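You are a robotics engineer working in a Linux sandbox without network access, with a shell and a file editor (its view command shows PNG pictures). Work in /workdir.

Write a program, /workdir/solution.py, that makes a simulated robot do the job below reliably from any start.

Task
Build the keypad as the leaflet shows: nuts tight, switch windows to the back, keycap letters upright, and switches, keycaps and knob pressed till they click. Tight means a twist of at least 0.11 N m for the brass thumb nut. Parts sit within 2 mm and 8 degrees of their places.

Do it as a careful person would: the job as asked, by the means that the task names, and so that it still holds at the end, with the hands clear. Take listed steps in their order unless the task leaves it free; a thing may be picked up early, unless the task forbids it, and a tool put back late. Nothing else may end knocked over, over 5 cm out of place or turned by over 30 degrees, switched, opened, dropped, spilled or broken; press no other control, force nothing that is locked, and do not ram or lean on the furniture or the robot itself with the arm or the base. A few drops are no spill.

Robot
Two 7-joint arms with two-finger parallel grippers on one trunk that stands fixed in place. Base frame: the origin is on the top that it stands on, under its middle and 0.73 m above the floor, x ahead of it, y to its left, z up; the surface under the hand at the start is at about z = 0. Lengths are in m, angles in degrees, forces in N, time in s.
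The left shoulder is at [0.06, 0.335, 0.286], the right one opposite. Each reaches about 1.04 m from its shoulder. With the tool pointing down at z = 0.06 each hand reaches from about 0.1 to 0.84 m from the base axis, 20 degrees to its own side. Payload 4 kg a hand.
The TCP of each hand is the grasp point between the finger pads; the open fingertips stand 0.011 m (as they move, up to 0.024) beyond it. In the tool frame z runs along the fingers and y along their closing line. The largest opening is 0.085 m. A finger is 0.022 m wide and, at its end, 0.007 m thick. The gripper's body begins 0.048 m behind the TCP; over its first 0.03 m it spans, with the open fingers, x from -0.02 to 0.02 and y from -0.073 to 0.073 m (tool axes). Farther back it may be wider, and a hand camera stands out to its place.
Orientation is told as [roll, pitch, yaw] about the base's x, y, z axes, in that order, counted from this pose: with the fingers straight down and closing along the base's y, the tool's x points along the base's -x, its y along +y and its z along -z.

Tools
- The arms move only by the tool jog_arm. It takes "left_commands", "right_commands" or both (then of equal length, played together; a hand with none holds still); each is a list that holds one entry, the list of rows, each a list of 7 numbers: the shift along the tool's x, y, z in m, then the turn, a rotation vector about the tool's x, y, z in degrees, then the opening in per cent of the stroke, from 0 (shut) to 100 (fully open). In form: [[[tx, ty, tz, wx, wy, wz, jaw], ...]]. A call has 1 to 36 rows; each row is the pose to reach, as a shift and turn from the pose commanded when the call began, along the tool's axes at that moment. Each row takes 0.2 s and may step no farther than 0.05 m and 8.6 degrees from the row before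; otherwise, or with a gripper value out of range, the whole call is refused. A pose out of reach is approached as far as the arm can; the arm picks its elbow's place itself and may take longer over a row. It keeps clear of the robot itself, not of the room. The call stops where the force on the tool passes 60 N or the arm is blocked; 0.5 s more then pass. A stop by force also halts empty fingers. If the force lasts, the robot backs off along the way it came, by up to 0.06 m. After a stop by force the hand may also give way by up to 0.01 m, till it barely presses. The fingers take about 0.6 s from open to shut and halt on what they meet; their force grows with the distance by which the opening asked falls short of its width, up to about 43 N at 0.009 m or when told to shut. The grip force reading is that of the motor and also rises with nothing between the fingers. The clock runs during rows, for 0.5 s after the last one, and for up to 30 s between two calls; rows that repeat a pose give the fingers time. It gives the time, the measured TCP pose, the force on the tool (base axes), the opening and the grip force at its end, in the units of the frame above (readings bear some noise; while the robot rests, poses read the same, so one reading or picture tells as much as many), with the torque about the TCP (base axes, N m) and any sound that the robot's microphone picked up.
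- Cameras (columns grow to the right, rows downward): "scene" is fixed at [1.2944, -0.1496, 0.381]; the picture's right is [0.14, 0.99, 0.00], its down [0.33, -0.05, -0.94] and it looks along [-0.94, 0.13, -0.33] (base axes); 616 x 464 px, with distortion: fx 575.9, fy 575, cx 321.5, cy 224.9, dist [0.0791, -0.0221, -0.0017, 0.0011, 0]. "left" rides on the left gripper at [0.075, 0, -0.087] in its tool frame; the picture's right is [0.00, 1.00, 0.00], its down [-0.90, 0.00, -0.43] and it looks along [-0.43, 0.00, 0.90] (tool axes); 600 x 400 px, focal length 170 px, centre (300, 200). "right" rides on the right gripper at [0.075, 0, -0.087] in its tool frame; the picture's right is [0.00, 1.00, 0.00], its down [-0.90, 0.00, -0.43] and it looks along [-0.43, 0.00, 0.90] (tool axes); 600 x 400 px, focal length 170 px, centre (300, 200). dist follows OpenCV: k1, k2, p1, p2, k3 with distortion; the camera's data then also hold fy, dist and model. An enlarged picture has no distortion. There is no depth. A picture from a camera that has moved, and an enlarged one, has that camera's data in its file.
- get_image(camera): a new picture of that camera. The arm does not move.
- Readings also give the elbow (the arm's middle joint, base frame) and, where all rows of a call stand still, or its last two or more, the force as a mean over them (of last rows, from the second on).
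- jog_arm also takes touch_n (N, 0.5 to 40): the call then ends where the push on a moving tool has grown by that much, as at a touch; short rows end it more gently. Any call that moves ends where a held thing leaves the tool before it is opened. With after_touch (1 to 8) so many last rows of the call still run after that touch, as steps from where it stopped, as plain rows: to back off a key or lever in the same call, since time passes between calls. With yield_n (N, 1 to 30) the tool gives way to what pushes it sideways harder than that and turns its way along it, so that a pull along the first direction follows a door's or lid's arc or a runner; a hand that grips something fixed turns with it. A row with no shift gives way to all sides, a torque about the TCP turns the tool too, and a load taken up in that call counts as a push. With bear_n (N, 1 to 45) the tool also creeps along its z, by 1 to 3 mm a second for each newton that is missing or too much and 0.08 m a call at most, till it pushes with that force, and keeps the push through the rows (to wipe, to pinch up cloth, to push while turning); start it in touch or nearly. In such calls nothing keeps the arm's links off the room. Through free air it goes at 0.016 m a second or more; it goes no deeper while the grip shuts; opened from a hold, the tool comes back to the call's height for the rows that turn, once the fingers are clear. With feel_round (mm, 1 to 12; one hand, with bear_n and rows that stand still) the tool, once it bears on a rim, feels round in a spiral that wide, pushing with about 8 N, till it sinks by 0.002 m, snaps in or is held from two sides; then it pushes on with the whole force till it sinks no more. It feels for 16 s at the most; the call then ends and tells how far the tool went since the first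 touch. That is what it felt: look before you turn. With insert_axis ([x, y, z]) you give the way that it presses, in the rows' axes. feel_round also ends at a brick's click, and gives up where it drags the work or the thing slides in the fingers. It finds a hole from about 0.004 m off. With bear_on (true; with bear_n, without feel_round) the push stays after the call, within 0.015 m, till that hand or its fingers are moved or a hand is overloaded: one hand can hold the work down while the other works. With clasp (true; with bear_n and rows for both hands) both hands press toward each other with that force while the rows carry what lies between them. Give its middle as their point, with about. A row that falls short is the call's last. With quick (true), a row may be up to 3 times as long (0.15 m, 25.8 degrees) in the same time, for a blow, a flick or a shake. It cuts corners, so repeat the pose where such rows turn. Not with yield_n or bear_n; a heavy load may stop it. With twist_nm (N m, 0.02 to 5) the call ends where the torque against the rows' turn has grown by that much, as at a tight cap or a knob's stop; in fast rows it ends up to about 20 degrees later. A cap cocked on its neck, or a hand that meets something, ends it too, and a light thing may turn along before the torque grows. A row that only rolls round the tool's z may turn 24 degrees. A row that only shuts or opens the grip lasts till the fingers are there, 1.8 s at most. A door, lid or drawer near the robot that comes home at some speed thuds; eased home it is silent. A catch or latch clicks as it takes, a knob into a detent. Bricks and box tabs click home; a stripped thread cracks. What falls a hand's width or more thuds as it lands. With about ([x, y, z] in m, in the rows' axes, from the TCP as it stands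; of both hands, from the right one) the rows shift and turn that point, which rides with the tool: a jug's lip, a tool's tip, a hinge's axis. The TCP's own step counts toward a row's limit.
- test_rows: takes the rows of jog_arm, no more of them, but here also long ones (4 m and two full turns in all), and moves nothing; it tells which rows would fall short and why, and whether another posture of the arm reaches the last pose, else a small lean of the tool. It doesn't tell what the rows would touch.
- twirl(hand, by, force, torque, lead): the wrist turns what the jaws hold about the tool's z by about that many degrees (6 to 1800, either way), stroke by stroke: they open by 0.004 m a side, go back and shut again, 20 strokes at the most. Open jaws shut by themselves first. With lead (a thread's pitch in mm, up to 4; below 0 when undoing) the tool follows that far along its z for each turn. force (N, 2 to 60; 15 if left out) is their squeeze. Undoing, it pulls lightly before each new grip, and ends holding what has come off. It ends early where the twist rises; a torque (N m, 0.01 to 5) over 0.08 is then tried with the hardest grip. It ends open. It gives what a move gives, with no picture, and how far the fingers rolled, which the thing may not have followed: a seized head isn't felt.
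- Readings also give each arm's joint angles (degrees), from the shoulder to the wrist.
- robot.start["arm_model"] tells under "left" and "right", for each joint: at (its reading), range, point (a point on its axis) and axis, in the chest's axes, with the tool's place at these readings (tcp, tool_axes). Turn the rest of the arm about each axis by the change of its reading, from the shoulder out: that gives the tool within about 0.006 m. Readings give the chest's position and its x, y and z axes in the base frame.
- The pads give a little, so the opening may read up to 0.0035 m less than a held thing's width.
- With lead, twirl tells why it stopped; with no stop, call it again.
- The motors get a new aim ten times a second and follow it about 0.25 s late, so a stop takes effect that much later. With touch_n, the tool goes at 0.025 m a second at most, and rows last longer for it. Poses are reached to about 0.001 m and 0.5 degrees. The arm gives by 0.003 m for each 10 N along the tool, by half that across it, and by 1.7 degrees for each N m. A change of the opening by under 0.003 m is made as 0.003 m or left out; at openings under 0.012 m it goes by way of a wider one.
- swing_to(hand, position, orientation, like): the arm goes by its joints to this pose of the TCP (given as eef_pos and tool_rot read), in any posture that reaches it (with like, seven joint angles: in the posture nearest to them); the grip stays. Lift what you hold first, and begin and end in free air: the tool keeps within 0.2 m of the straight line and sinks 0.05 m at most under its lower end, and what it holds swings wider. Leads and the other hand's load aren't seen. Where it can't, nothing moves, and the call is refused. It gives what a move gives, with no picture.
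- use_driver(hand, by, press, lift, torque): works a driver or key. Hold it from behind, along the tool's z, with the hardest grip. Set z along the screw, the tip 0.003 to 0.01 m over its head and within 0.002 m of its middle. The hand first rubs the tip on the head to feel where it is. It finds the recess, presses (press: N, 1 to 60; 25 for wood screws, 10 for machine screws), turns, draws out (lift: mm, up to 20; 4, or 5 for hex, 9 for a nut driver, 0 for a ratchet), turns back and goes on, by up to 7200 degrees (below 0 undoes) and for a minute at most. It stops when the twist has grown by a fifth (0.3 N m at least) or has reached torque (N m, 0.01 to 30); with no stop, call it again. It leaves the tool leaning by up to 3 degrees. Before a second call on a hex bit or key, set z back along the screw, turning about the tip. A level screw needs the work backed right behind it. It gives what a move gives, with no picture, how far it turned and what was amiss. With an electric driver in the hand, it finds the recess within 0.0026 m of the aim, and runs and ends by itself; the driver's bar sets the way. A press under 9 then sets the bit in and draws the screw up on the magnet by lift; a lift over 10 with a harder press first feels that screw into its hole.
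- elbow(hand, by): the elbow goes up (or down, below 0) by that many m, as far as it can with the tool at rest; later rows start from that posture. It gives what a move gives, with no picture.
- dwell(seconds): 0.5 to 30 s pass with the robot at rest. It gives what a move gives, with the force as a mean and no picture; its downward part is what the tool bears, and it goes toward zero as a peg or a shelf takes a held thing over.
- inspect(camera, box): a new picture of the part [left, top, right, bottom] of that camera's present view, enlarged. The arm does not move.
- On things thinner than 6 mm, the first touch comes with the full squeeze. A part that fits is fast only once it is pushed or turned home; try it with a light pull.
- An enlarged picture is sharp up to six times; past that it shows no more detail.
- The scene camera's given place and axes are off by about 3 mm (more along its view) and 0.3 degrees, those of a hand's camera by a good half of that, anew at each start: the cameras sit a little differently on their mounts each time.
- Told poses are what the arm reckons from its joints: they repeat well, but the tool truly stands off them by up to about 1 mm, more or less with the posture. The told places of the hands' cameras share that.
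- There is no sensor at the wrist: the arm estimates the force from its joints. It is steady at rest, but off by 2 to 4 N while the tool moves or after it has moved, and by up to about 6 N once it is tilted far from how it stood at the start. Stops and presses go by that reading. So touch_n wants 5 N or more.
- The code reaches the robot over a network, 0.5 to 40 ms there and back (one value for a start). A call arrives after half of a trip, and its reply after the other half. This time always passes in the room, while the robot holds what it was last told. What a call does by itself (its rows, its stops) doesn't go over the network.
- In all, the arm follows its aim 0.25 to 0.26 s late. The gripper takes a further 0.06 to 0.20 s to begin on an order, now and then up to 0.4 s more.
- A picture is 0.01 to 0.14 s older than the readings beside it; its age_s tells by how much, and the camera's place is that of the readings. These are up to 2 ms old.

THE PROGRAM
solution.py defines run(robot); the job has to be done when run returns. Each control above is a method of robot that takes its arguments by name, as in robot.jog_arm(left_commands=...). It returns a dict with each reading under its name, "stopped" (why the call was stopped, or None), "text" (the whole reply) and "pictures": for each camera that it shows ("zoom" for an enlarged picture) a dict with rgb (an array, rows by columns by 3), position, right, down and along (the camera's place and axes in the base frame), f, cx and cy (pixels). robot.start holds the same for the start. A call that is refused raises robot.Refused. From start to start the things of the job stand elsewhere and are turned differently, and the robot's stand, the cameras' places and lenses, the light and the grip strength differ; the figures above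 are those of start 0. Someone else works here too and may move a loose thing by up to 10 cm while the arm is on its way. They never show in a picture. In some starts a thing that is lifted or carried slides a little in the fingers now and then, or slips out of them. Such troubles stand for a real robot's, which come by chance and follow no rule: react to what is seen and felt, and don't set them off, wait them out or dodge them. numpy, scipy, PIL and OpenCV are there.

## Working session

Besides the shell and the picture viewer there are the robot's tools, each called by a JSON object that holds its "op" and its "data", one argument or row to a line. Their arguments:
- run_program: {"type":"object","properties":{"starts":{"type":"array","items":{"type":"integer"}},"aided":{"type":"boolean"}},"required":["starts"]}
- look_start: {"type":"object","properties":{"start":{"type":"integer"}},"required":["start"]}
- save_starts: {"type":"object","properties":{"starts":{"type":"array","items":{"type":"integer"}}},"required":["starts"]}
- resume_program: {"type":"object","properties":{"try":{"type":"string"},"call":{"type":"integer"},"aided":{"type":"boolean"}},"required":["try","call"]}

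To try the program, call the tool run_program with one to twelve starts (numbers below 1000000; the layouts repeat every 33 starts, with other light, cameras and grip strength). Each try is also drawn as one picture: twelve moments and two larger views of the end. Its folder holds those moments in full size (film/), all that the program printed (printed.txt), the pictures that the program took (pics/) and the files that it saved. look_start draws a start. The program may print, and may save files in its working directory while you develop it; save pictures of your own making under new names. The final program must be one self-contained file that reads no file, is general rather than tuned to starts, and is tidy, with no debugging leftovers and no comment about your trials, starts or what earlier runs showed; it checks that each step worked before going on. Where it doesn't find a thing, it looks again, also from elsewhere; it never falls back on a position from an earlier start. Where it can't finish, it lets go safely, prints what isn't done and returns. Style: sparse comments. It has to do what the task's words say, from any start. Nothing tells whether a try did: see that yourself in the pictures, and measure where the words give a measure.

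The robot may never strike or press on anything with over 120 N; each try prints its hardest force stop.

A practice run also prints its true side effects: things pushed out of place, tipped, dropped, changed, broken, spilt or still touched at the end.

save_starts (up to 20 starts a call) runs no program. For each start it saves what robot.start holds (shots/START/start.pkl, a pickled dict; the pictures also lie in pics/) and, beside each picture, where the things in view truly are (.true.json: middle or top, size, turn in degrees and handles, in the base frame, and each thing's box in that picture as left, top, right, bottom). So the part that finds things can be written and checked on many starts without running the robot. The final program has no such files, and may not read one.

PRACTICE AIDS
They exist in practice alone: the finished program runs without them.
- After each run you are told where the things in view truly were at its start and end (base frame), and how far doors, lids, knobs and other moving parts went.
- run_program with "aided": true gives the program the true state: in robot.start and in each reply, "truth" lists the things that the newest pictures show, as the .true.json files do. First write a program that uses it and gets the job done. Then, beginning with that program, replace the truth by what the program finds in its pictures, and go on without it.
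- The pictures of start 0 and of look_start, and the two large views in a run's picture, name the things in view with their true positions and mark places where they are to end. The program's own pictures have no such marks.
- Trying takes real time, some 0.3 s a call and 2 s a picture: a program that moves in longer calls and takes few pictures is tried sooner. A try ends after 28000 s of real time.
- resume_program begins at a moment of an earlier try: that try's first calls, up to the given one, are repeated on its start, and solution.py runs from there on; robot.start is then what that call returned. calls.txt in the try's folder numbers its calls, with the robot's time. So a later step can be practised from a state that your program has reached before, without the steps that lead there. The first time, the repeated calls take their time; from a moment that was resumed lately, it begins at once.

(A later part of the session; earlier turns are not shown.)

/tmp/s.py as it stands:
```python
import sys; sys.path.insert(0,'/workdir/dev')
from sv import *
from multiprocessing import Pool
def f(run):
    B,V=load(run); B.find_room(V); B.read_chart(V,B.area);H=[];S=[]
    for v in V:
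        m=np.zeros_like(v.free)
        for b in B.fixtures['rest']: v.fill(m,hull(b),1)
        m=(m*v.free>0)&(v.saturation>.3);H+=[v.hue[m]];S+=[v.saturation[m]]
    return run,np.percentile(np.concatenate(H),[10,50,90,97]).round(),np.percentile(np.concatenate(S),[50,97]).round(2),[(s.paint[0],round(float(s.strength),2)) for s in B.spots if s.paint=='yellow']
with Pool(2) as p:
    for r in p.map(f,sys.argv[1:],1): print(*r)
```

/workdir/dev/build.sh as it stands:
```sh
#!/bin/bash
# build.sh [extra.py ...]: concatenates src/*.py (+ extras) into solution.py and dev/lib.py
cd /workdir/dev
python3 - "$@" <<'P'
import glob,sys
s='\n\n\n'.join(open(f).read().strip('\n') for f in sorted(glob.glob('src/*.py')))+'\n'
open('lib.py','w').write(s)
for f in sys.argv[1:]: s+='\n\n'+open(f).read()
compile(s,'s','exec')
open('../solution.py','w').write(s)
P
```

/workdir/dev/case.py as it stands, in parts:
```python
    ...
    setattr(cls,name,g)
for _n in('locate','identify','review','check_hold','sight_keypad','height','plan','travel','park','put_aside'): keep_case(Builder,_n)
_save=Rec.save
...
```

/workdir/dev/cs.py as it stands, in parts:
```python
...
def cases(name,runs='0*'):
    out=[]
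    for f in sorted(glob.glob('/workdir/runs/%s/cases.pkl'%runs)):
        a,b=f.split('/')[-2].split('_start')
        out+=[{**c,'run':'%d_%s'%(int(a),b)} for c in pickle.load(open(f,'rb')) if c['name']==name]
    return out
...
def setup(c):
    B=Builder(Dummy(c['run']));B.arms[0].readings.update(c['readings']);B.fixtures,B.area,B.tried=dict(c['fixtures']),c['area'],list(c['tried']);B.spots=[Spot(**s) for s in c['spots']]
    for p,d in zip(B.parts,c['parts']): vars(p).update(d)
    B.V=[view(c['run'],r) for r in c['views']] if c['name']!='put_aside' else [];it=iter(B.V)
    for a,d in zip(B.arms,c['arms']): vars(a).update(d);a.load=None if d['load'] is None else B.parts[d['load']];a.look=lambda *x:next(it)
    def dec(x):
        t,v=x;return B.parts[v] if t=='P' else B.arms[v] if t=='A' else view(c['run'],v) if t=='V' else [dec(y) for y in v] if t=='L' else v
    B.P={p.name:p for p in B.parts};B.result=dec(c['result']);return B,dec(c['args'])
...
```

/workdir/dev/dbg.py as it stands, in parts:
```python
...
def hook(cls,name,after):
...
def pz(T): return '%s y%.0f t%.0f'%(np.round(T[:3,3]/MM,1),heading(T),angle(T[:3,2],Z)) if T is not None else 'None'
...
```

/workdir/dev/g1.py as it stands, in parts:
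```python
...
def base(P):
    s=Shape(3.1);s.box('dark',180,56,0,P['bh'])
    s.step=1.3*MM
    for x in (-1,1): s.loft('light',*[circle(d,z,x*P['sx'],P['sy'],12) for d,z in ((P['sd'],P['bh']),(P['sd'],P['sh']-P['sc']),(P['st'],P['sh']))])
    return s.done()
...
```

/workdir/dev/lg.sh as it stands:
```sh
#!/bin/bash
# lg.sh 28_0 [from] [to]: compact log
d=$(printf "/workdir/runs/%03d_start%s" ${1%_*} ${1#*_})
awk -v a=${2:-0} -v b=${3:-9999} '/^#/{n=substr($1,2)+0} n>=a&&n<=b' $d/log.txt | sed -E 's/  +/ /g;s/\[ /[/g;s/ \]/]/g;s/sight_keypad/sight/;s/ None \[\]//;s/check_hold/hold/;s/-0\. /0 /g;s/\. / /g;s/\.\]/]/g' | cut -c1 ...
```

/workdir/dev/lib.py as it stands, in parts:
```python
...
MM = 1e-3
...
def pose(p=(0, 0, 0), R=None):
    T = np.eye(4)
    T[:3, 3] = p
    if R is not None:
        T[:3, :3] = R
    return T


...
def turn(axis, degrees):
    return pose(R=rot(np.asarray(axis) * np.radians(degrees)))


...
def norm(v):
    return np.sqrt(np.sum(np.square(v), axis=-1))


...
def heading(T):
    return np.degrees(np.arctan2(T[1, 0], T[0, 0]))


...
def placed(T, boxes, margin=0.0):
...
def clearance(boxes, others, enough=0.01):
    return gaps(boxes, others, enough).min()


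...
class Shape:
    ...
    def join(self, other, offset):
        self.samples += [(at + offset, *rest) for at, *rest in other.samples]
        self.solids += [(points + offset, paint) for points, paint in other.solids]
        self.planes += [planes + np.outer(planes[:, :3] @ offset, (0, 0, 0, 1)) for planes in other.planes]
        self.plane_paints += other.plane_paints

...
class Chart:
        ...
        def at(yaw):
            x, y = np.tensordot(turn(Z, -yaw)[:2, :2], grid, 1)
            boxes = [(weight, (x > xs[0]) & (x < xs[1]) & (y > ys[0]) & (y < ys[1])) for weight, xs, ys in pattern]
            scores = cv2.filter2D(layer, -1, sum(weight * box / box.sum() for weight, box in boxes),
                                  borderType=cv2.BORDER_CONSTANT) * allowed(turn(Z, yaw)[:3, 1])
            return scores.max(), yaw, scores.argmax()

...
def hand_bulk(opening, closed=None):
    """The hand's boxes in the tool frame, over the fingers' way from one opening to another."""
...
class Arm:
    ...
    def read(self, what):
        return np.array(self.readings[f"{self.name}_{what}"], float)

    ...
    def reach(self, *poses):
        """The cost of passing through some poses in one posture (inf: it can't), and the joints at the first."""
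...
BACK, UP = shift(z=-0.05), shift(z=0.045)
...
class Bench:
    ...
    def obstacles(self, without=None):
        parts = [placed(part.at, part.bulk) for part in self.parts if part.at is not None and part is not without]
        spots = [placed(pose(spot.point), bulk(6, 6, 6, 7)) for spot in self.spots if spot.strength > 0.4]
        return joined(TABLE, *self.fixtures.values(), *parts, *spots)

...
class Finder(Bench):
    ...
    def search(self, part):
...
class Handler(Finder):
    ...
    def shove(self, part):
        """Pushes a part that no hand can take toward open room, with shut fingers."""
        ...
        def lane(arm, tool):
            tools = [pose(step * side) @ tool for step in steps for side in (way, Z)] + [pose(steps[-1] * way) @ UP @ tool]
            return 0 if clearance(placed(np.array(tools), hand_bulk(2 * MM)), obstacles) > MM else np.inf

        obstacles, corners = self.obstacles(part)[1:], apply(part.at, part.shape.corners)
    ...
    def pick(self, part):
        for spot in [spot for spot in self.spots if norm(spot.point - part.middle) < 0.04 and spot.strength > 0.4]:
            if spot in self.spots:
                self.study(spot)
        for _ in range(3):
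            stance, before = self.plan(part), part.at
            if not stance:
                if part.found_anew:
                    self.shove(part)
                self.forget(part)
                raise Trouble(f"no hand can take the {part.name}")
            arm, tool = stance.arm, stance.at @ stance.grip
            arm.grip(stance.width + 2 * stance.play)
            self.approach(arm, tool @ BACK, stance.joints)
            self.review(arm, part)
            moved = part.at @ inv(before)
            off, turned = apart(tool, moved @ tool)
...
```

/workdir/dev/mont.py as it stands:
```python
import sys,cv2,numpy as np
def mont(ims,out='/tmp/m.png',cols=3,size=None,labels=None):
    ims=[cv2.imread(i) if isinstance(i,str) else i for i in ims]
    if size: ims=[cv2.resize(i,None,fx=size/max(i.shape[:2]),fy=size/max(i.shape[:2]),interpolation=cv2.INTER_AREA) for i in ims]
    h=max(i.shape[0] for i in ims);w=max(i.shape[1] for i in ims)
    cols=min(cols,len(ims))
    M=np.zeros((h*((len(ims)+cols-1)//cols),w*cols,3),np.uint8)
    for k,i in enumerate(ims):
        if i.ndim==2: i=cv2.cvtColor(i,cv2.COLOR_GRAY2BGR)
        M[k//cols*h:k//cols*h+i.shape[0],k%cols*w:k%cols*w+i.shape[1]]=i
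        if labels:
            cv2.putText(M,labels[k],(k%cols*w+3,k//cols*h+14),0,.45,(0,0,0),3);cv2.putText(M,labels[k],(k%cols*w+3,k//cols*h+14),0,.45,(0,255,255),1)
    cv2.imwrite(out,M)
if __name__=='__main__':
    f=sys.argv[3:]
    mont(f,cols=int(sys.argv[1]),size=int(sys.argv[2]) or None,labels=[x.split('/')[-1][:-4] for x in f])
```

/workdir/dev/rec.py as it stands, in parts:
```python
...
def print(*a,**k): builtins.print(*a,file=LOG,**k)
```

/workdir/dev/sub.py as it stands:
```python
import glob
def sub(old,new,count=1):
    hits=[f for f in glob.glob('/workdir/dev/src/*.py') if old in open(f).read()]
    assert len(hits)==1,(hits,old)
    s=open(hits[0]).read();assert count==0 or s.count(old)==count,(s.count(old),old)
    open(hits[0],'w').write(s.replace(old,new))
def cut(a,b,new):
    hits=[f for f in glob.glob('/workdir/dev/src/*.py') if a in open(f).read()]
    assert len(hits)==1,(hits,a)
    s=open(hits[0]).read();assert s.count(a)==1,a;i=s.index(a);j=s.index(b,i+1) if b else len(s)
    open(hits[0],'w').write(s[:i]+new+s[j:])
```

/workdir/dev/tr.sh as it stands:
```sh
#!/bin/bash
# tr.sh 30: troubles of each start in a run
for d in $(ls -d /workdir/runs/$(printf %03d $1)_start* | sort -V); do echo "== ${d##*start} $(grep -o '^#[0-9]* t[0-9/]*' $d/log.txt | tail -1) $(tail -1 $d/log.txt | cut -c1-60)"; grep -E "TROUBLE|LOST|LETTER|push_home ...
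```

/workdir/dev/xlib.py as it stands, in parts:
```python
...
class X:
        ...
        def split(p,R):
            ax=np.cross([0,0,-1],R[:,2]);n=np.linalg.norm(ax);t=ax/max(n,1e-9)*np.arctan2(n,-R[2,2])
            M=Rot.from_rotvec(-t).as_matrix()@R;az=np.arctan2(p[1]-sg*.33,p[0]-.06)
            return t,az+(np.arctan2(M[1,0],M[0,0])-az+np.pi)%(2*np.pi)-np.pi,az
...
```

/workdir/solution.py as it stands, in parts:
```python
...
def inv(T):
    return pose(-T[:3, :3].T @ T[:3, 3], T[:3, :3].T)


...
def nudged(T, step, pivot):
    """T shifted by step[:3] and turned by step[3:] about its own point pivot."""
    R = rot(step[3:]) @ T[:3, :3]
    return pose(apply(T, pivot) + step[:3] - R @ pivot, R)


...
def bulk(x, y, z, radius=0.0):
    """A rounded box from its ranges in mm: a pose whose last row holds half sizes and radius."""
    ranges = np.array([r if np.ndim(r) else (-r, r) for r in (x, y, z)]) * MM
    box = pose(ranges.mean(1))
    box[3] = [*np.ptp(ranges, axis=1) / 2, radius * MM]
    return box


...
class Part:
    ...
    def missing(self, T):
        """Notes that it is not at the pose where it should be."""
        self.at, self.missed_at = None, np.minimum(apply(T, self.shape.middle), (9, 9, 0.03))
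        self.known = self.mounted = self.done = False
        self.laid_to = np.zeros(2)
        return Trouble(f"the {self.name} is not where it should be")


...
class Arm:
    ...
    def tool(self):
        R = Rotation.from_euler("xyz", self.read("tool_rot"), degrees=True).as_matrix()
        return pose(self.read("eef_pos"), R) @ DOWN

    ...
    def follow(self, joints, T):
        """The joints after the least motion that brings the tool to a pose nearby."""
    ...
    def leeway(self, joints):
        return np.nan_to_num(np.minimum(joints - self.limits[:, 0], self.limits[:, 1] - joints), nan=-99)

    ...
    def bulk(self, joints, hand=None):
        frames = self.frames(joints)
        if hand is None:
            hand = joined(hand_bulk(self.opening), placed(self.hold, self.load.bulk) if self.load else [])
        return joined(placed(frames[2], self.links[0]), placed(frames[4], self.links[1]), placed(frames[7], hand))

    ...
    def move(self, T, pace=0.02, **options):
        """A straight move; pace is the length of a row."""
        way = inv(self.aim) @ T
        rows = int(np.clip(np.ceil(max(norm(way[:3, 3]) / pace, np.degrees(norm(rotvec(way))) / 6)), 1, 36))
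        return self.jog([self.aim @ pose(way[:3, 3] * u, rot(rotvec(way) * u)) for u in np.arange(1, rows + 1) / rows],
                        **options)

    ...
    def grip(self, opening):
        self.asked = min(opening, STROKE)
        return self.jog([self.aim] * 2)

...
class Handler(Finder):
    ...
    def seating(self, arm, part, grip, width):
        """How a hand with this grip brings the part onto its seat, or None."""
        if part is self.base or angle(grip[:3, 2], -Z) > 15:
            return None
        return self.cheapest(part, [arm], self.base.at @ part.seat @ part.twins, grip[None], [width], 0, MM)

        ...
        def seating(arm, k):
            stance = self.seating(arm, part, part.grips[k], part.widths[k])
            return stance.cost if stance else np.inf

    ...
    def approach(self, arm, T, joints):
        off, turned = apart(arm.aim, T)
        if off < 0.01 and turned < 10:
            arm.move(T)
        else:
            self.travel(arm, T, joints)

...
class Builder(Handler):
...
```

```bash
cd /workdir/dev; cat > /tmp/e.py <<'E'
from sub import *
sub('''            tools = [pose(step * side) @ tool for step in steps for side in (way, Z)] + [pose(steps[-1] * way) @ UP @ tool]
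            return 0 if clearance(placed(np.array(tools), hand_bulk(2 * MM)), obstacles) > MM else np.inf
''','''            tools = np.array([pose(step * side) @ tool for side in (Z, way) for step in steps])
            hand = placed(np.r_[tools, [UP @ tools[-1]]], hand_bulk(2 * MM))
            return arm.reach(tool, tools[-1], UP @ tools[-1])[0] if clearance(hand, obstacles) > MM else np.inf
''')
sub('''                if part.found_anew:
''','''                if part.found_anew and clearance(placed(part.at, part.bulk), self.obstacles(part)) > -4 * MM:
''')
E
python3 - < /tmp/e.py; bash build.sh
cat > /tmp/b.py <<'E'
from cs import *
import fake,time
np.set_printoptions(precision=0,suppress=True,linewidth=200)
c=[c for c in cases('plan','034*141') if not c['result'][1]][0]
B,(p,)=setup(c);ob=B.obstacles(p)[1:]
print(B.base.at[:3,3]*1e3,heading(B.base.at),[(s.paint,s.point*1e3,round(s.strength,2)) for s in B.spots if norm(s.point-p.middle)<.13])
for a in range(0,360,30):
    w=turn(Z,a)[:3,0];print(a,np.array([clearance(placed(pose(s*w)@p.at,p.bulk),ob,.03) for s in np.linspace(.005,.04,8)])*1e3)
E
OMP_NUM_THREADS=1 timeout 550 python3 - < /tmp/b.py
```

```text
[ 335. -150.    0.] 120.21603081321328 [('blue', array([357., -34.,   8.]), np.float32(0.76)), ('purple', array([ 453., -158.,    8.]), np.float32(0.72))]
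0 [ 3.  3. -1. -5. -5. -5. -4. -4.]
30 [  3.   1.  -4.  -9. -14. -18. -18. -15.]
60 [  3.   3.  -2.  -6. -10. -15. -18. -18.]
90 [ 2.  3.  4.  1. -1. -4. -7. -9.]
120 [0. 0. 0. 0. 0. 0. 0. 0.]
150 [ -1.  -2.  -4.  -7.  -9.  -8.  -9. -10.]
180 [ -2.  -6.  -9.  -9. -11. -14. -15. -15.]
210 [ -2.  -7.  -8. -10. -13. -15. -15. -14.]
240 [ -2.  -6.  -9.  -9. -11. -14. -15. -15.]
270 [ -1.  -2.  -5.  -7.  -9.  -8.  -9. -10.]
300 [0. 0. 0. 0. 0. 0. 0. 0.]
330 [ 2.  3.  4.  5.  7.  8. 10. 10.]
```

```bash
cd /workdir/dev; cat > drop.py <<'E'
_mount=Builder.mount
DROPPED=set();RNG=None
def mount(s,arm):
    global RNG
    if RNG is None: RNG=np.random.default_rng(int(abs(s.base.at[0,3])*1e7))
    p=arm.load;t=p.name not in DROPPED and s.seating(arm,p,inv(arm.hold),arm.width)
    if t:
        DROPPED.add(p.name)
        if RNG.random()<(.45 if p.small else .8):
            s.approach(arm,UP@t.at@t.grip,t.joints)
            for _ in range(30):
                T=nudged(arm.aim,np.r_[RNG.normal(0,.022,2),.012,RNG.normal(0,.15 if p.small else .1,3)],np.zeros(3));q=arm.follow(arm.joints,T)
                if arm.leeway(q).min()>3 and clearance(arm.bulk(q),s.obstacles())>.006: arm.move(T);break
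            T=arm.tool@arm.hold;arm.load=None;arm.grip(arm.width+.016)
            print('#%d'%s.robot.n,'DROP',p.name,np.round((inv(s.base.at)@T)[:3,3]/MM));raise p.missing(T)
    return _mount(s,arm)
Builder.mount=mount
E
cat >> dbg.py <<'E'
hook(Handler,'shove',lambda s,r,p:p.name+' '+pz(p.at))
hook(Finder,'compare',lambda s,r,a,p:'%s q%.2f d%s'%(p.name,r[1],np.round((r[0]-p.at)[:3,3]/MM,1)) if p.mounted else None)
E
sed -i "s/'park','put_aside'): keep_case/'park','put_aside','compare'): keep_case/" case.py; sed -i 's/TROUBLE|LOST|LETTER/TROUBLE|LOST|DROP|shove/' tr.sh
bash build.sh rec.py dbg.py case.py drop.py e.py && cp ../solution.py snap/35.py
```

```text
(no output)
```

{"op": "run_program", "data": {
  "starts": [0,7,12,14,18,19,28,31]
}}

```text
start 0: the program ran to its end; ended at 1616 s after 1178 calls; force stops 0; side effects: none; picture: runs/035_start0/film.png
truly, at the start (base frame, m): keypad base middle [0.442, -0.014, 0.016], turned -15.0 degrees; keypad circuit board middle [0.089, -0.128, 0.018], turned 26.0 degrees; switch plate middle [0.204, 0.035, 0.019], turned 11.0 degrees; brass thumb nut middle [0.184, -0.185, 0.006], turned -55.0 degrees; brass thumb nut middle [0.353, -0.112, 0.006], turned -85.0 degrees; yellow key switch middle [0.489, 0.158, 0.009], turned 149.0 degrees; red key switch middle [0.661, -0.059, 0.009], turned 17.0 degrees; green key switch middle [0.541, 0.06, 0.009], turned -88.0 degrees; blue key switch middle [0.801, -0.065, 0.008], turned -170.0 degrees; purple key switch middle [0.403, 0.07, 0.009], turned 30.0 degrees; yellow keycap middle [0.69, 0.19, 0.005], turned -149.0 degrees; red keycap middle [0.78, -0.132, 0.005], turned -103.0 degrees; green keycap middle [0.605, 0.105, 0.005],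 turned 150.0 degrees; blue keycap middle [0.595, -0.187, 0.005], turned -89.0 degrees; purple keycap middle [0.513, -0.174, 0.005], turned -171.0 degrees; volume knob middle [0.414, -0.116, 0.008], turned -126.0 degrees
truly, at the end (base frame, m): keypad base middle [0.448, -0.018, 0.016], turned -16.0 degrees; keypad circuit board middle [0.448, -0.018, 0.024], turned -16.0 degrees; switch plate middle [0.448, -0.017, 0.018], turned -16.0 degrees; brass thumb nut middle [0.376, 0.012, 0.027], turned -34.0 degrees; brass thumb nut middle [0.525, -0.032, 0.027], turned -88.0 degrees; yellow key switch middle [0.448, -0.027, 0.022], turned -16.0 degrees; red key switch middle [0.453, -0.009, 0.022], turned -16.0 degrees; green key switch middle [0.429, -0.022, 0.022], turned -16.0 degrees; blue key switch middle [0.466, -0.032, 0.022], turned -16.0 degrees; purple key switch middle [0.496, -0.041, 0.022], turned -16.0 degrees; yellow keycap middle [0.448, -0.027, 0.033], turned -16.0 degrees; red keycap middle [0.453, -0.009, 0.033], turned -17.0 degrees; green keycap middle [0.429, -0.022, 0.033], turned -16.0 degrees; blue keycap middle [0.466, -0.032, 0.033], turned -16.0 degrees; purple keycap middle [0.496, -0.041, 0.033], turned -17.0 degrees; volume knob middle [0.404, -0.005, 0.031], turned -101.0 degrees
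NOT DONE []

start 7: the program ran to its end; ended at 1615 s after 1139 calls; force stops 0; side effects: none; picture: runs/035_start7/film.png
truly, at the start (base frame, m): keypad base middle [0.492, -0.061, 0.016], turned 4.0 degrees; keypad circuit board middle [0.234, -0.148, 0.01], turned -21.0 degrees; switch plate middle [0.211, 0.033, 0.019], turned 26.0 degrees; brass thumb nut middle [0.333, -0.052, 0.006], turned 109.0 degrees; brass thumb nut middle [0.465, 0.002, 0.006], turned -146.0 degrees; yellow key switch middle [0.817, 0.132, 0.009], turned 92.0 degrees; red key switch middle [0.653, 0.14, 0.009], turned 153.0 degrees; green key switch middle [0.876, -0.071, 0.009], turned -168.0 degrees; blue key switch middle [0.403, 0.132, 0.009], turned -83.0 degrees; purple key switch middle [0.524, 0.049, 0.009], turned 115.0 degrees; yellow keycap middle [0.459, 0.088, 0.005], turned 97.0 degrees; red keycap middle [0.658, -0.174, 0.005], turned -162.0 degrees; green keycap middle [0.569, 0.033, 0.005], turned 79.0 degrees; blue keycap middle [0.639, 0.072, 0.019], turned -49.0 degrees; purple keycap middle [0.687, 0.058, 0.019], turned 49.0 degrees; volume knob middle [0.488, -0.238, 0.008], turned 158.0 degrees
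truly, at the end (base frame, m): keypad base middle [0.504, -0.062, 0.016], turned 0.0 degrees; keypad circuit board middle [0.504, -0.062, 0.024], turned 0.0 degrees; switch plate middle [0.504, -0.062, 0.018], turned 0.0 degrees; brass thumb nut middle [0.426, -0.054, 0.027], turned 90.0 degrees; brass thumb nut middle [0.582, -0.054, 0.027], turned -44.0 degrees; yellow key switch middle [0.506, -0.071, 0.022], turned 0.0 degrees; red key switch middle [0.506, -0.052, 0.022], turned 0.0 degrees; green key switch middle [0.487, -0.071, 0.022], turned 0.0 degrees; blue key switch middle [0.525, -0.071, 0.022], turned 0.0 degrees; purple key switch middle [0.557, -0.071, 0.022], turned 0.0 degrees; yellow keycap middle [0.506, -0.071, 0.033], turned 0.0 degrees; red keycap middle [0.506, -0.052, 0.033], turned 0.0 degrees; green keycap middle [0.487, -0.071, 0.033], turned 0.0 degrees; blue keycap middle [0.525, -0.071, 0.033], turned 0.0 degrees; purple keycap middle [0.557, -0.071, 0.033], turned 0.0 degrees; volume knob middle [0.458, -0.062, 0.031], turned -127.0 degrees
NOT DONE []

start 12: the program ran to its end; ended at 1831 s after 1133 calls; force stops 0; side effects: none; picture: runs/035_start12/film.png
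truly, at the start (base frame, m): keypad base middle [0.343, 0.079, 0.016], turned 9.0 degrees; keypad circuit board middle [0.244, 0.35, 0.019], turned 59.0 degrees; switch plate middle [0.379, 0.296, 0.019], turned -113.0 degrees; brass thumb nut middle [0.204, 0.22, 0.006], turned -114.0 degrees; brass thumb nut middle [0.241, 0.173, 0.006], turned -18.0 degrees; yellow key switch middle [0.455, -0.026, 0.009], turned 85.0 degrees; red key switch middle [0.37, -0.052, 0.009], turned -145.0 degrees; green key switch middle [0.174, -0.224, 0.009], turned 159.0 degrees; blue key switch middle [0.428, -0.255, 0.009], turned -59.0 degrees; purple key switch middle [0.363, 0.163, 0.009], turned 103.0 degrees; yellow keycap middle [0.322, -0.271, 0.019], turned -110.0 degrees; red keycap middle [0.425, -0.207, 0.005], turned -24.0 degrees; green keycap middle [0.128, 0.193, 0.005], turned 165.0 degrees; blue keycap middle [0.221, -0.069, 0.005], turned -111.0 degrees; purple keycap middle [0.404, -0.099, 0.005], turned -117.0 degrees; volume knob middle [0.142, -0.029, 0.008], turned 7.0 degrees
truly, at the end (base frame, m): keypad base middle [0.358, 0.078, 0.016], turned 2.0 degrees; keypad circuit board middle [0.358, 0.078, 0.024], turned 2.0 degrees; switch plate middle [0.358, 0.078, 0.018], turned 2.0 degrees; brass thumb nut middle [0.279, 0.083, 0.027], turned -158.0 degrees; brass thumb nut middle [0.435, 0.089, 0.027], turned -70.0 degrees; yellow key switch middle [0.36, 0.069, 0.022], turned 2.0 degrees; green key switch middle [0.341, 0.068, 0.022], turned 2.0 degrees; blue key switch middle [0.379, 0.069, 0.022], turned 2.0 degrees; purple key switch middle [0.411, 0.07, 0.022], turned 2.0 degrees; yellow keycap middle [0.36, 0.069, 0.033], turned 2.0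 degrees; red keycap middle [0.36, 0.088, 0.033], turned 2.0 degrees; green keycap middle [0.341, 0.068, 0.033], turned 2.0 degrees; blue keycap middle [0.379, 0.069, 0.033], turned 2.0 degrees; purple keycap middle [0.411, 0.07, 0.033], turned 2.0 degrees; volume knob middle [0.312, 0.077, 0.031], turned 64.0 degrees; keypad leaflet middle [0.598, 0.066, 0.133], turned -83.0 degrees
NOT DONE []

start 14: the program ran to its end; ended at 1844 s after 1281 calls; force stops 0; side effects: none; picture: runs/035_start14/film.png
truly, at the start (base frame, m): keypad base middle [0.456, 0.017, 0.016], turned -176.0 degrees; keypad circuit board middle [0.142, -0.097, 0.01], turned -86.0 degrees; switch plate middle [0.265, 0.146, 0.019], turned -12.0 degrees; brass thumb nut middle [0.245, -0.208, 0.006], turned 73.0 degrees; brass thumb nut middle [0.406, -0.075, 0.006], turned 50.0 degrees; yellow key switch middle [0.519, -0.099, 0.009], turned 83.0 degrees; red key switch middle [0.636, -0.111, 0.009], turned -81.0 degrees; green key switch middle [0.572, -0.013, 0.009], turned -144.0 degrees; blue key switch middle [0.898, -0.049, 0.009], turned 60.0 degrees; purple key switch middle [0.442, -0.136, 0.009], turned 44.0 degrees; yellow keycap middle [0.563, -0.082, 0.005], turned -117.0 degrees; red keycap middle [0.793, 0.026, 0.019], turned -114.0 degrees; green keycap middle [0.599, 0.12, 0.005], turned 104.0 degrees; blue keycap middle [0.829, 0.184, 0.005], turned 85.0 degrees; purple keycap middle [0.58, 0.173, 0.005], turned -88.0 degrees; volume knob middle [0.468, -0.093, 0.008], turned 137.0 degrees
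truly, at the end (base frame, m): keypad base middle [0.459, 0.019, 0.016], turned -178.0 degrees; keypad circuit board middle [0.459, 0.019, 0.024], turned -178.0 degrees; switch plate middle [0.459, 0.019, 0.018], turned -178.0 degrees; brass thumb nut middle [0.381, 0.009, 0.027], turned 75.0 degrees; brass thumb nut middle [0.537, 0.013, 0.027], turned 54.0 degrees; yellow key switch middle [0.456, 0.028, 0.022], turned -178.0 degrees; red key switch middle [0.457, 0.009, 0.022], turned -178.0 degrees; green key switch middle [0.475, 0.029, 0.022], turned -178.0 degrees; purple key switch middle [0.405, 0.027, 0.022], turned -178.0 degrees; yellow keycap middle [0.456, 0.028, 0.033], turned -178.0 degrees; red keycap middle [0.457, 0.009, 0.033], turned -178.0 degrees; green keycap middle [0.475, 0.029, 0.033], turned -178.0 degrees; blue keycap middle [0.437, 0.028, 0.033], turned -178.0 degrees; purple keycap middle [0.405, 0.027, 0.033], turned -178.0 degrees; volume knob middle [0.505, 0.021, 0.031], turned -162.0 degrees; keypad leaflet middle [0.504, 0.32, 0.133], turned 0.0 degrees
NOT DONE []

start 18: the program ran to its end; ended at 1861 s after 1364 calls; force stops 0; side effects: none; picture: runs/035_start18/film.png
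truly, at the start (base frame, m): keypad base middle [0.43, 0.077, 0.016], turned -102.0 degrees; keypad circuit board middle [0.196, -0.137, 0.01], turned 167.0 degrees; switch plate middle [0.229, 0.148, 0.019], turned 1.0 degrees; brass thumb nut middle [0.514, -0.013, 0.006], turned -9.0 degrees; brass thumb nut middle [0.399, -0.27, 0.006], turned -150.0 degrees; yellow key switch middle [0.939, -0.037, 0.009], turned 17.0 degrees; red key switch middle [0.905, 0.085, 0.009], turned 49.0 degrees; green key switch middle [0.549, -0.004, 0.009], turned -33.0 degrees; blue key switch middle [0.612, -0.139, 0.009], turned -160.0 degrees; purple key switch middle [0.579, 0.075, 0.009], turned 146.0 degrees; yellow keycap middle [0.914, -0.137, 0.005], turned -56.0 degrees; red keycap middle [0.568, 0.154, 0.005], turned 149.0 degrees; green keycap middle [0.519, -0.075, 0.005], turned -150.0 degrees; blue keycap middle [0.633, 0.159, 0.005], turned -92.0 degrees; purple keycap middle [0.661, -0.057, 0.019], turned -43.0 degrees; volume knob middle [0.556, -0.156, 0.008], turned -1.0 degrees
truly, at the end (base frame, m): keypad base middle [0.432, 0.099, 0.016], turned -110.0 degrees; keypad circuit board middle [0.432, 0.099, 0.024], turned -110.0 degrees; switch plate middle [0.432, 0.099, 0.018], turned -110.0 degrees; brass thumb nut middle [0.466, 0.17, 0.027], turned -30.0 degrees; brass thumb nut middle [0.413, 0.023, 0.027], turned 83.0 degrees; green key switch middle [0.429, 0.118, 0.022], turned -110.0 degrees; blue key switch middle [0.416, 0.082, 0.022], turned -110.0 degrees; purple key switch middle [0.406, 0.052, 0.022], turned -110.0 degrees; yellow keycap middle [0.423, 0.1, 0.033], turned -110.0 degrees; red keycap middle [0.441, 0.094, 0.033],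 turned -110.0 degrees; green keycap middle [0.429, 0.118, 0.033], turned -110.0 degrees; blue keycap middle [0.416, 0.082, 0.033], turned -110.0 degrees; purple keycap middle [0.406, 0.052, 0.033], turned -109.0 degrees; volume knob middle [0.448, 0.142, 0.031], turned -32.0 degrees; keypad leaflet middle [0.499, 0.301, 0.133], turned 2.0 degrees; board rest middle [0.217, 0.106, 0.008], turned 1.0 degrees
NOT DONE []

start 19: the program ran to its end; ended at 453 s after 358 calls; force stops 0; side effects: none; picture: runs/035_start19/film.png
truly, at the start (base frame, m): keypad base middle [0.51, 0.013, 0.016], turned -179.0 degrees; keypad circuit board middle [0.892, 0.182, 0.01], turned 33.0 degrees; switch plate middle [0.728, 0.064, 0.019], turned 175.0 degrees; brass thumb nut middle [0.558, -0.153, 0.006], turned 111.0 degrees; brass thumb nut middle [0.591, -0.105, 0.006], turned 99.0 degrees; yellow key switch middle [0.143, -0.079, 0.009], turned -106.0 degrees; red key switch middle [0.256, -0.13, 0.009], turned -47.0 degrees; green key switch middle [0.209, -0.077, 0.009], turned -52.0 degrees; blue key switch middle [0.551, -0.106, 0.009], turned -84.0 degrees; purple key switch middle [0.589, 0.101, 0.009], turned -105.0 degrees; yellow keycap middle [0.506, 0.093, 0.005], turned 55.0 degrees; red keycap middle [0.37, 0.173, 0.005], turned -118.0 degrees; green keycap middle [0.187, 0.045, 0.019], turned 43.0 degrees; blue keycap middle [0.18, -0.197, 0.005], turned 142.0 degrees; purple keycap middle [0.434, -0.119, 0.005], turned 89.0 degrees; volume knob middle [0.46, 0.149, 0.008], turned 112.0 degrees
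truly, at the end (base frame, m): keypad base middle [0.51, 0.013, 0.016], turned -179.0 degrees; keypad circuit board middle [0.511, 0.013, 0.024], turned -179.0 degrees; switch plate middle [0.527, 0.068, 0.003], turned -180.0 degrees; brass thumb nut middle [0.558, -0.153, 0.006], turned 111.0 degrees; brass thumb nut middle [0.591, -0.105, 0.006], turned 99.0 degrees; yellow key switch middle [0.143, -0.079, 0.009], turned -106.0 degrees; red key switch middle [0.256, -0.13, 0.009], turned -47.0 degrees; green key switch middle [0.209, -0.077, 0.009], turned -52.0 degrees; blue key switch middle [0.551, -0.106, 0.009], turned -84.0 degrees; purple key switch middle [0.574, 0.105, 0.007], turned -89.0 degrees; yellow keycap middle [0.505, 0.105, 0.005], turned 77.0 degrees; red keycap middle [0.37, 0.173, 0.005], turned -118.0 degrees; green keycap middle [0.187, 0.045, 0.019], turned 43.0 degrees; blue keycap middle [0.18, -0.197, 0.005], turned 142.0 degrees; purple keycap middle [0.434, -0.119, 0.005], turned 89.0 degrees; volume knob middle [0.46, 0.149, 0.008], turned 112.0 degrees
NOT DONE ['plate', 'left nut']

start 28: the program ran to its end; ended at 1529 s after 1057 calls; force stops 0; side effects: none; picture: runs/035_start28/film.png
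truly, at the start (base frame, m): keypad base middle [0.375, 0.135, 0.016], turned -108.0 degrees; keypad circuit board middle [0.276, 0.345, 0.019], turned 10.0 degrees; switch plate middle [0.472, 0.338, 0.019], turned -63.0 degrees; brass thumb nut middle [0.243, 0.156, 0.006], turned -92.0 degrees; brass thumb nut middle [0.242, 0.026, 0.006], turned -149.0 degrees; yellow key switch middle [0.47, 0.016, 0.009], turned -178.0 degrees; red key switch middle [0.202, -0.05, 0.008], turned 2.0 degrees; green key switch middle [0.386, -0.199, 0.009], turned 130.0 degrees; blue key switch middle [0.384, -0.098, 0.009], turned 70.0 degrees; purple key switch middle [0.206, -0.126, 0.009], turned 171.0 degrees; yellow keycap middle [0.1, 0.075, 0.005], turned -120.0 degrees; red keycap middle [0.192, -0.015, 0.005], turned -136.0 degrees; green keycap middle [0.112, -0.048, 0.005], turned 40.0 degrees; blue keycap middle [0.295, -0.248, 0.019], turned -93.0 degrees; purple keycap middle [0.241, -0.187, 0.011], turned 143.0 degrees; volume knob middle [0.195, 0.111, 0.008], turned -74.0 degrees
truly, at the end (base frame, m): keypad base middle [0.374, 0.146, 0.016], turned -114.0 degrees; keypad circuit board middle [0.374, 0.146, 0.024], turned -115.0 degrees; switch plate middle [0.374, 0.146, 0.018], turned -115.0 degrees; brass thumb nut middle [0.414, 0.214, 0.027], turned -121.0 degrees; brass thumb nut middle [0.349, 0.072, 0.027], turned -20.0 degrees; yellow key switch middle [0.365, 0.149, 0.022], turned -115.0 degrees; yellow keycap middle [0.365, 0.149, 0.033], turned -115.0 degrees; red keycap middle [0.382, 0.141, 0.033], turned -115.0 degrees; green keycap middle [0.373, 0.166, 0.033], turned -114.0 degrees; blue keycap middle [0.357, 0.131, 0.033], turned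 -115.0 degrees; purple keycap middle [0.344, 0.102, 0.033], turned -115.0 degrees; volume knob middle [0.394, 0.188, 0.031], turned -156.0 degrees; board rest middle [0.429, 0.331, 0.008], turned -63.0 degrees; keypad leaflet middle [0.591, 0.006, 0.133], turned -90.0 degrees; black parts block middle [0.305, -0.147, 0.007], turned -93.0 degrees
NOT DONE []

start 31: the program ran to its end; ended at 1405 s after 1043 calls; force stops 0; side effects: none; picture: runs/035_start31/film.png
truly, at the start (base frame, m): keypad base middle [0.357, -0.041, 0.016], turned -170.0 degrees; keypad circuit board middle [0.172, 0.272, 0.01], turned 72.0 degrees; switch plate middle [0.392, 0.159, 0.019], turned -94.0 degrees; brass thumb nut middle [0.487, 0.298, 0.006], turned -175.0 degrees; brass thumb nut middle [0.214, -0.048, 0.006], turned -96.0 degrees; yellow key switch middle [0.163, -0.217, 0.009], turned 161.0 degrees; red key switch middle [0.414, -0.422, 0.009], turned -49.0 degrees; green key switch middle [0.287, -0.477, 0.009], turned -108.0 degrees; blue key switch middle [0.145, -0.03, 0.009], turned 50.0 degrees; purple key switch middle [0.375, 0.029, 0.009], turned -77.0 degrees; yellow keycap middle [0.435, -0.178, 0.005], turned 103.0 degrees; red keycap middle [0.413, -0.302, 0.005], turned -47.0 degrees; green keycap middle [0.395, -0.121, 0.005], turned -89.0 degrees; blue keycap middle [0.215, -0.267, 0.005], turned -97.0 degrees; purple keycap middle [0.447, -0.113, 0.005], turned 168.0 degrees; volume knob middle [0.293, 0.315, 0.008], turned -105.0 degrees
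truly, at the end (base frame, m): keypad base middle [0.352, -0.039, 0.016], turned -172.0 degrees; keypad circuit board middle [0.352, -0.039, 0.024], turned -172.0 degrees; switch plate middle [0.352, -0.039, 0.018], turned -172.0 degrees; brass thumb nut middle [0.276, -0.058, 0.027], turned 141.0 degrees; brass thumb nut middle [0.43, -0.036, 0.027], turned -64.0 degrees; red key switch middle [0.351, -0.049, 0.022], turned -172.0 degrees; green key switch middle [0.367, -0.027, 0.022], turned -172.0 degrees; blue key switch middle [0.329, -0.033, 0.022], turned -172.0 degrees; purple key switch middle [0.298, -0.037, 0.022], turned -172.0 degrees; yellow keycap middle [0.348, -0.03, 0.033], turned -172.0 degrees; red keycap middle [0.351, -0.049, 0.033], turned -172.0 degrees; green keycap middle [0.367, -0.027, 0.033], turned -172.0 degrees; blue keycap middle [0.329, -0.033, 0.033], turned -172.0 degrees; purple keycap middle [0.298, -0.037, 0.033], turned -171.0 degrees; volume knob middle [0.397, -0.033, 0.031], turned -81.0 degrees; keypad leaflet middle [0.599, -0.022, 0.133], turned -93.0 degrees
NOT DONE []
```

```bash
cd /workdir/dev; OMP_NUM_THREADS=1 python3 - 35_0 35_7 35_12 35_14 35_18 35_19 35_28 35_31 < cs.py; cat > ts.py <<'E'
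import glob,sys,re
for d in sorted(glob.glob('/workdir/runs/%03d_*'%int(sys.argv[1]))):
    L=open(d+'/log.txt').read().split('\n');out=[];skip=False
    for l in L:
        if 'DROP' in l or 'LOST' in l: skip=True;out.append(l.split()[0]+' '+('D:'+' '.join(l.split('[')[0].split()[2:]) if 'DROP' in l else 'LOST'))
        elif 'TROUBLE' in l:
            if not skip: out.append(l.split()[0]+' '+l.split(' : ')[-1].replace('is not where it should be','?').replace('the ','')[:34])
            skip=False
        elif re.search('shove|push_home|heard|Error',l): out.append(re.sub(r' t\d+/\d+| +(?= )','',l)[:50])
    print('==',d.split('start')[1],L[-2][:30],len(out),'; '.join(out[:26]))
E
python3 ts.py 35; grep -h compare ../runs/035*/log.txt | awk '{printf "%s ", substr($4,1,2) ($5=="keycap"?$6:$5)} END {print ""}'
```

```text
== 0 The keypad is built. 8 #97 D:board; #160 D:plate; #168 no hand can take plate; #178 shove plate [459.1 -79.4 0.1] y-13 t0 ; #178 no hand can take plate; #660 LOST; #902 LOST; #1092 D:purple keycap
== 12 The keypad is built. 8 #85 D:board; #149 D:plate; #423 D:green switch; #541 D:yellow switch; #652 D:red switch; #746 D:purple switch; #825 LOST; #944 LOST
== 14 The keypad is built. 17 #86 D:board; #150 D:plate; #158 no hand can take plate; #170 shove plate [412.4 -34.2 6.8] y-176 t16 ; #170 no hand can take plate; #377 D:right nut; #506 D:green switch; #698 D:red switch; #716 red switch sits badly in fingers; #810 D:green keycap; #895 yellow keycap ?; #918 D:yellow keycap; #1060 D:red keycap; #1154 D:knob; #1162 knob ?; #1258 push_home knob True ; #1280 push_home knob True 
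== 18 The keypad is built. 10 #86 D:board; #151 D:plate; #425 D:left nut; #611 D:right nut; #920 D:green keycap; #1023 D:yellow keycap; #1049 yellow keycap ?; #1220 D:knob; #1255 knob ?; #1282 knob ?
== 19 Not done: plate, left nut, rig 30 #112 D:board; #202 D:plate; #213 no hand can take plate; #219 no hand can take plate; #225 no hand can take plate; #230 no hand can take plate; #236 no hand can take plate; #241 no hand can take plate; #247 no hand can take plate; #253 no hand can take plate; #259 no hand can take plate; #265 no hand can take plate; #270 no hand can take plate; #275 no hand can take plate; #280 no hand can take plate; #285 no hand can take plate; #291 no hand can take plate; #296 no hand can take plate; #301 no hand can take plate; #306 no hand can take plate; #311 no hand can take plate; #316 no hand can take plate; #321 no hand can take plate; #326 no hand can take plate; #331 no hand can take plate; #336 no hand can take plate
== 28 The keypad is built. 8 #85 D:board; #149 D:plate; #210 D:left nut; #612 D:red switch; #750 D:green keycap; #792 D:yellow keycap; #852 D:blue keycap; #1014 D:knob
== 31 The keypad is built. 10 #87 D:board; #208 D:plate; #268 D:left nut; #543 D:yellow switch; #702 LOST; #724 D:green keycap; #767 D:yellow keycap; #868 D:red keycap; #929 red keycap ?; #1031 push_home knob True 
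== 7 The keypad is built. 13 #84 LOST; #146 LOST; #203 D:left nut; #483 D:green switch; #526 LOST; #540 LOST; #590 D:yellow switch; #720 D:red switch; #787 D:purple switch; #822 LOST; #848 green keycap sits badly in fingers; #964 D:red keycap; #1128 push_home knob True 
grq0.59 yeq0.67 blq0.91 req0.87 puq0.94 knq0.91 grq0.54 yeq0.73 blq0.98 req0.83 puq0.96 knq0.89 grq0.97 yeq0.81 blq0.81 req0.79 puq0.94 knq0.86 grq0.93 yeq0.88 blq0.78 req0.70 puq0.91 knq0.85 grq0.84 yeq0.92 blq0.95 req0.67 puq0.95 knq0.93 grq0.60 yeq0.66 blq0.96 req0.85 puq0.96 knq0.96 grq0.89 yeq0.62 blq0.59 req0.78 puq0.92 knq0.93 grq0.76 yeq0.74 blq0.79 req0.86 puq0.94 knq0.85 grq0.81 yeq0.59 blq0.83 req0.98 puq0.93 knq0.91 grq0.72 yeq0.54 blq0.89 req0.83 puq0.90 knq0.69 
```

```bash
cd /workdir/dev; grep -h "compare knob" ../runs/035*/log.txt | cut -c1-70; W=110 bash lg.sh 35_19 200 232; W=110 bash lg.sh 35_14 150 185; cat > /tmp/b.py <<'E'
from cs import *
import fake,time
np.set_printoptions(precision=0,suppress=True,linewidth=200)
C=[c for c in cases('plan','035*19') if not c['result'][1]]
for c in C[1:4]:
    B,(p,)=setup(c);ob=B.obstacles(p)[1:];print(p.found_anew,1e3*clearance(placed(p.at,p.bulk),B.obstacles(p)))
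print(B.base.at[:3,3]*1e3,heading(B.base.at),[(s.paint,s.point*1e3,round(s.strength,2)) for s in B.spots if norm(s.point-p.middle)<.13])
for a in range(0,360,30):
    w=turn(Z,a)[:3,0];print(a,np.array([clearance(placed(pose(s*w)@p.at,p.bulk),ob,.03) for s in np.linspace(.005,.04,8)])*1e3)
m=p.middle;B.shove(p);print((p.middle-m)*1e3)
E
OMP_NUM_THREADS=1 timeout 550 python3 - < /tmp/b.py
```

```text
#1178 t1614/2555 compare knob q0.91 d[ 0.8 -0.5  1.8]  
#1133 t1828/2442 compare knob q0.89 d[1.1 0.4 1.7]  
#1247 t1804/2456 compare knob q0.86 d[-0.3  1.6 -7.1]  
#1269 t1825/2495 compare knob q0.85 d[-0.1 -1.2 -7.1]  
#1364 t1859/2621 compare knob q0.93 d[-0.7 -0.9  1.7]  
#1057 t1527/2195 compare knob q0.96 d[-0.2 -0.8  1.7]  
#1021 t1382/1966 compare knob q0.93 d[-0.7  0.3 -7.1]  
#1043 t1402/2003 compare knob q0.85 d[ 0.5  0.5 -2.1]  
#1117 t1592/2239 compare knob q0.91 d[-0.1 -2.2 -7.1]  
#1139 t1613/2279 compare knob q0.69 d[-0.5 -0.4 -2.1]  
#202 DROP plate [-13 -24 73]
#202 TROUBLE plate : the plate is not where it should be
#210 t207/277 locate plate [526.3 68.7 0] y-180 t0 
#213 t212/282 identify yellow keycap [504.3 105.3 0] y77 t0 
#213 t212/283 plan plate 
#213 TROUBLE plate : no hand can take the plate
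#219 t219/292 locate plate [526.5 68.4 0] y-180 t0 
#219 t219/293 plan plate 
#219 TROUBLE plate : no hand can take the plate
#225 t228/305 locate plate [526.3 68.6 0] y-180 t0 
#225 t228/305 plan plate 
#225 TROUBLE plate : no hand can take the plate
#230 t236/316 locate plate [526.3 68.5 0] y-180 t0 
#230 t236/317 plan plate 
#230 TROUBLE plate : no hand can take the plate
#150 DROP plate [11 36 73]
#150 TROUBLE plate : the plate is not where it should be
#158 t169/217 locate plate [446.1 -34.8 7.2] y-176 t16 
#158 t169/217 plan plate 
#158 TROUBLE plate : no hand can take the plate
#164 t178/226 locate plate [446.4 -34.2 6.8] y-176 t16 
#164 t178/227 plan plate 
#168 t189/235 poke r c0.7 lean0 pitch16 tip[-100 8.2 -1.5] 
#170 t193/242 shove plate [412.4 -34.2 6.8] y-176 t16 
#170 TROUBLE plate : no hand can take the plate
#175 t197/252 locate plate [407 -41 -0] y-176 t0 
#178 t203/257 identify left nut [407.4 -74.2 5] y-9 t0 
#178 t203/257 plan plate r c4.5 lean0 pitch0 tip[60 0 0.7] 
#184 t209/263 review plate [407.1 -41 -0] y-176 t0 ag1.00 
True -7.997482122554474
True -8.376997173443472
True -8.3016523182472
[510.  13.   0.] -179.4486615423528 [('purple', array([588., 100.,   8.]), np.float32(0.66)), ('purple', array([575., 107.,   8.]), np.float32(0.7)), ('metal', array([460., 150.,  13.]), np.float32(0.99))]
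0 [-8. -8. -8. -8. -8. -8. -8. -8.]
30 [-10. -10. -10. -10. -10. -10. -10. -10.]
60 [-10. -10. -10. -10. -10. -10. -10. -10.]
90 [-10. -10. -10. -10. -10. -10. -10. -10.]
120 [-10. -10. -10. -10. -10. -10. -10. -10.]
150 [-10. -10. -10. -10. -10. -10. -10. -10.]
180 [-8. -8. -8. -8. -8. -8. -5. -1.]
210 [-6. -4. -5. -5. -5. -5. -5. -5.]
240 [-4. -5. -5. -5. -5. -5. -5. -5.]
270 [-4. -5. -5. -5. -5. -5. -5. -5.]
300 [-4. -5. -5. -5. -5. -5. -5. -5.]
330 [-6. -4. -5. -5. -5. -5. -5. -5.]
[ -9. -33.   0.]
```

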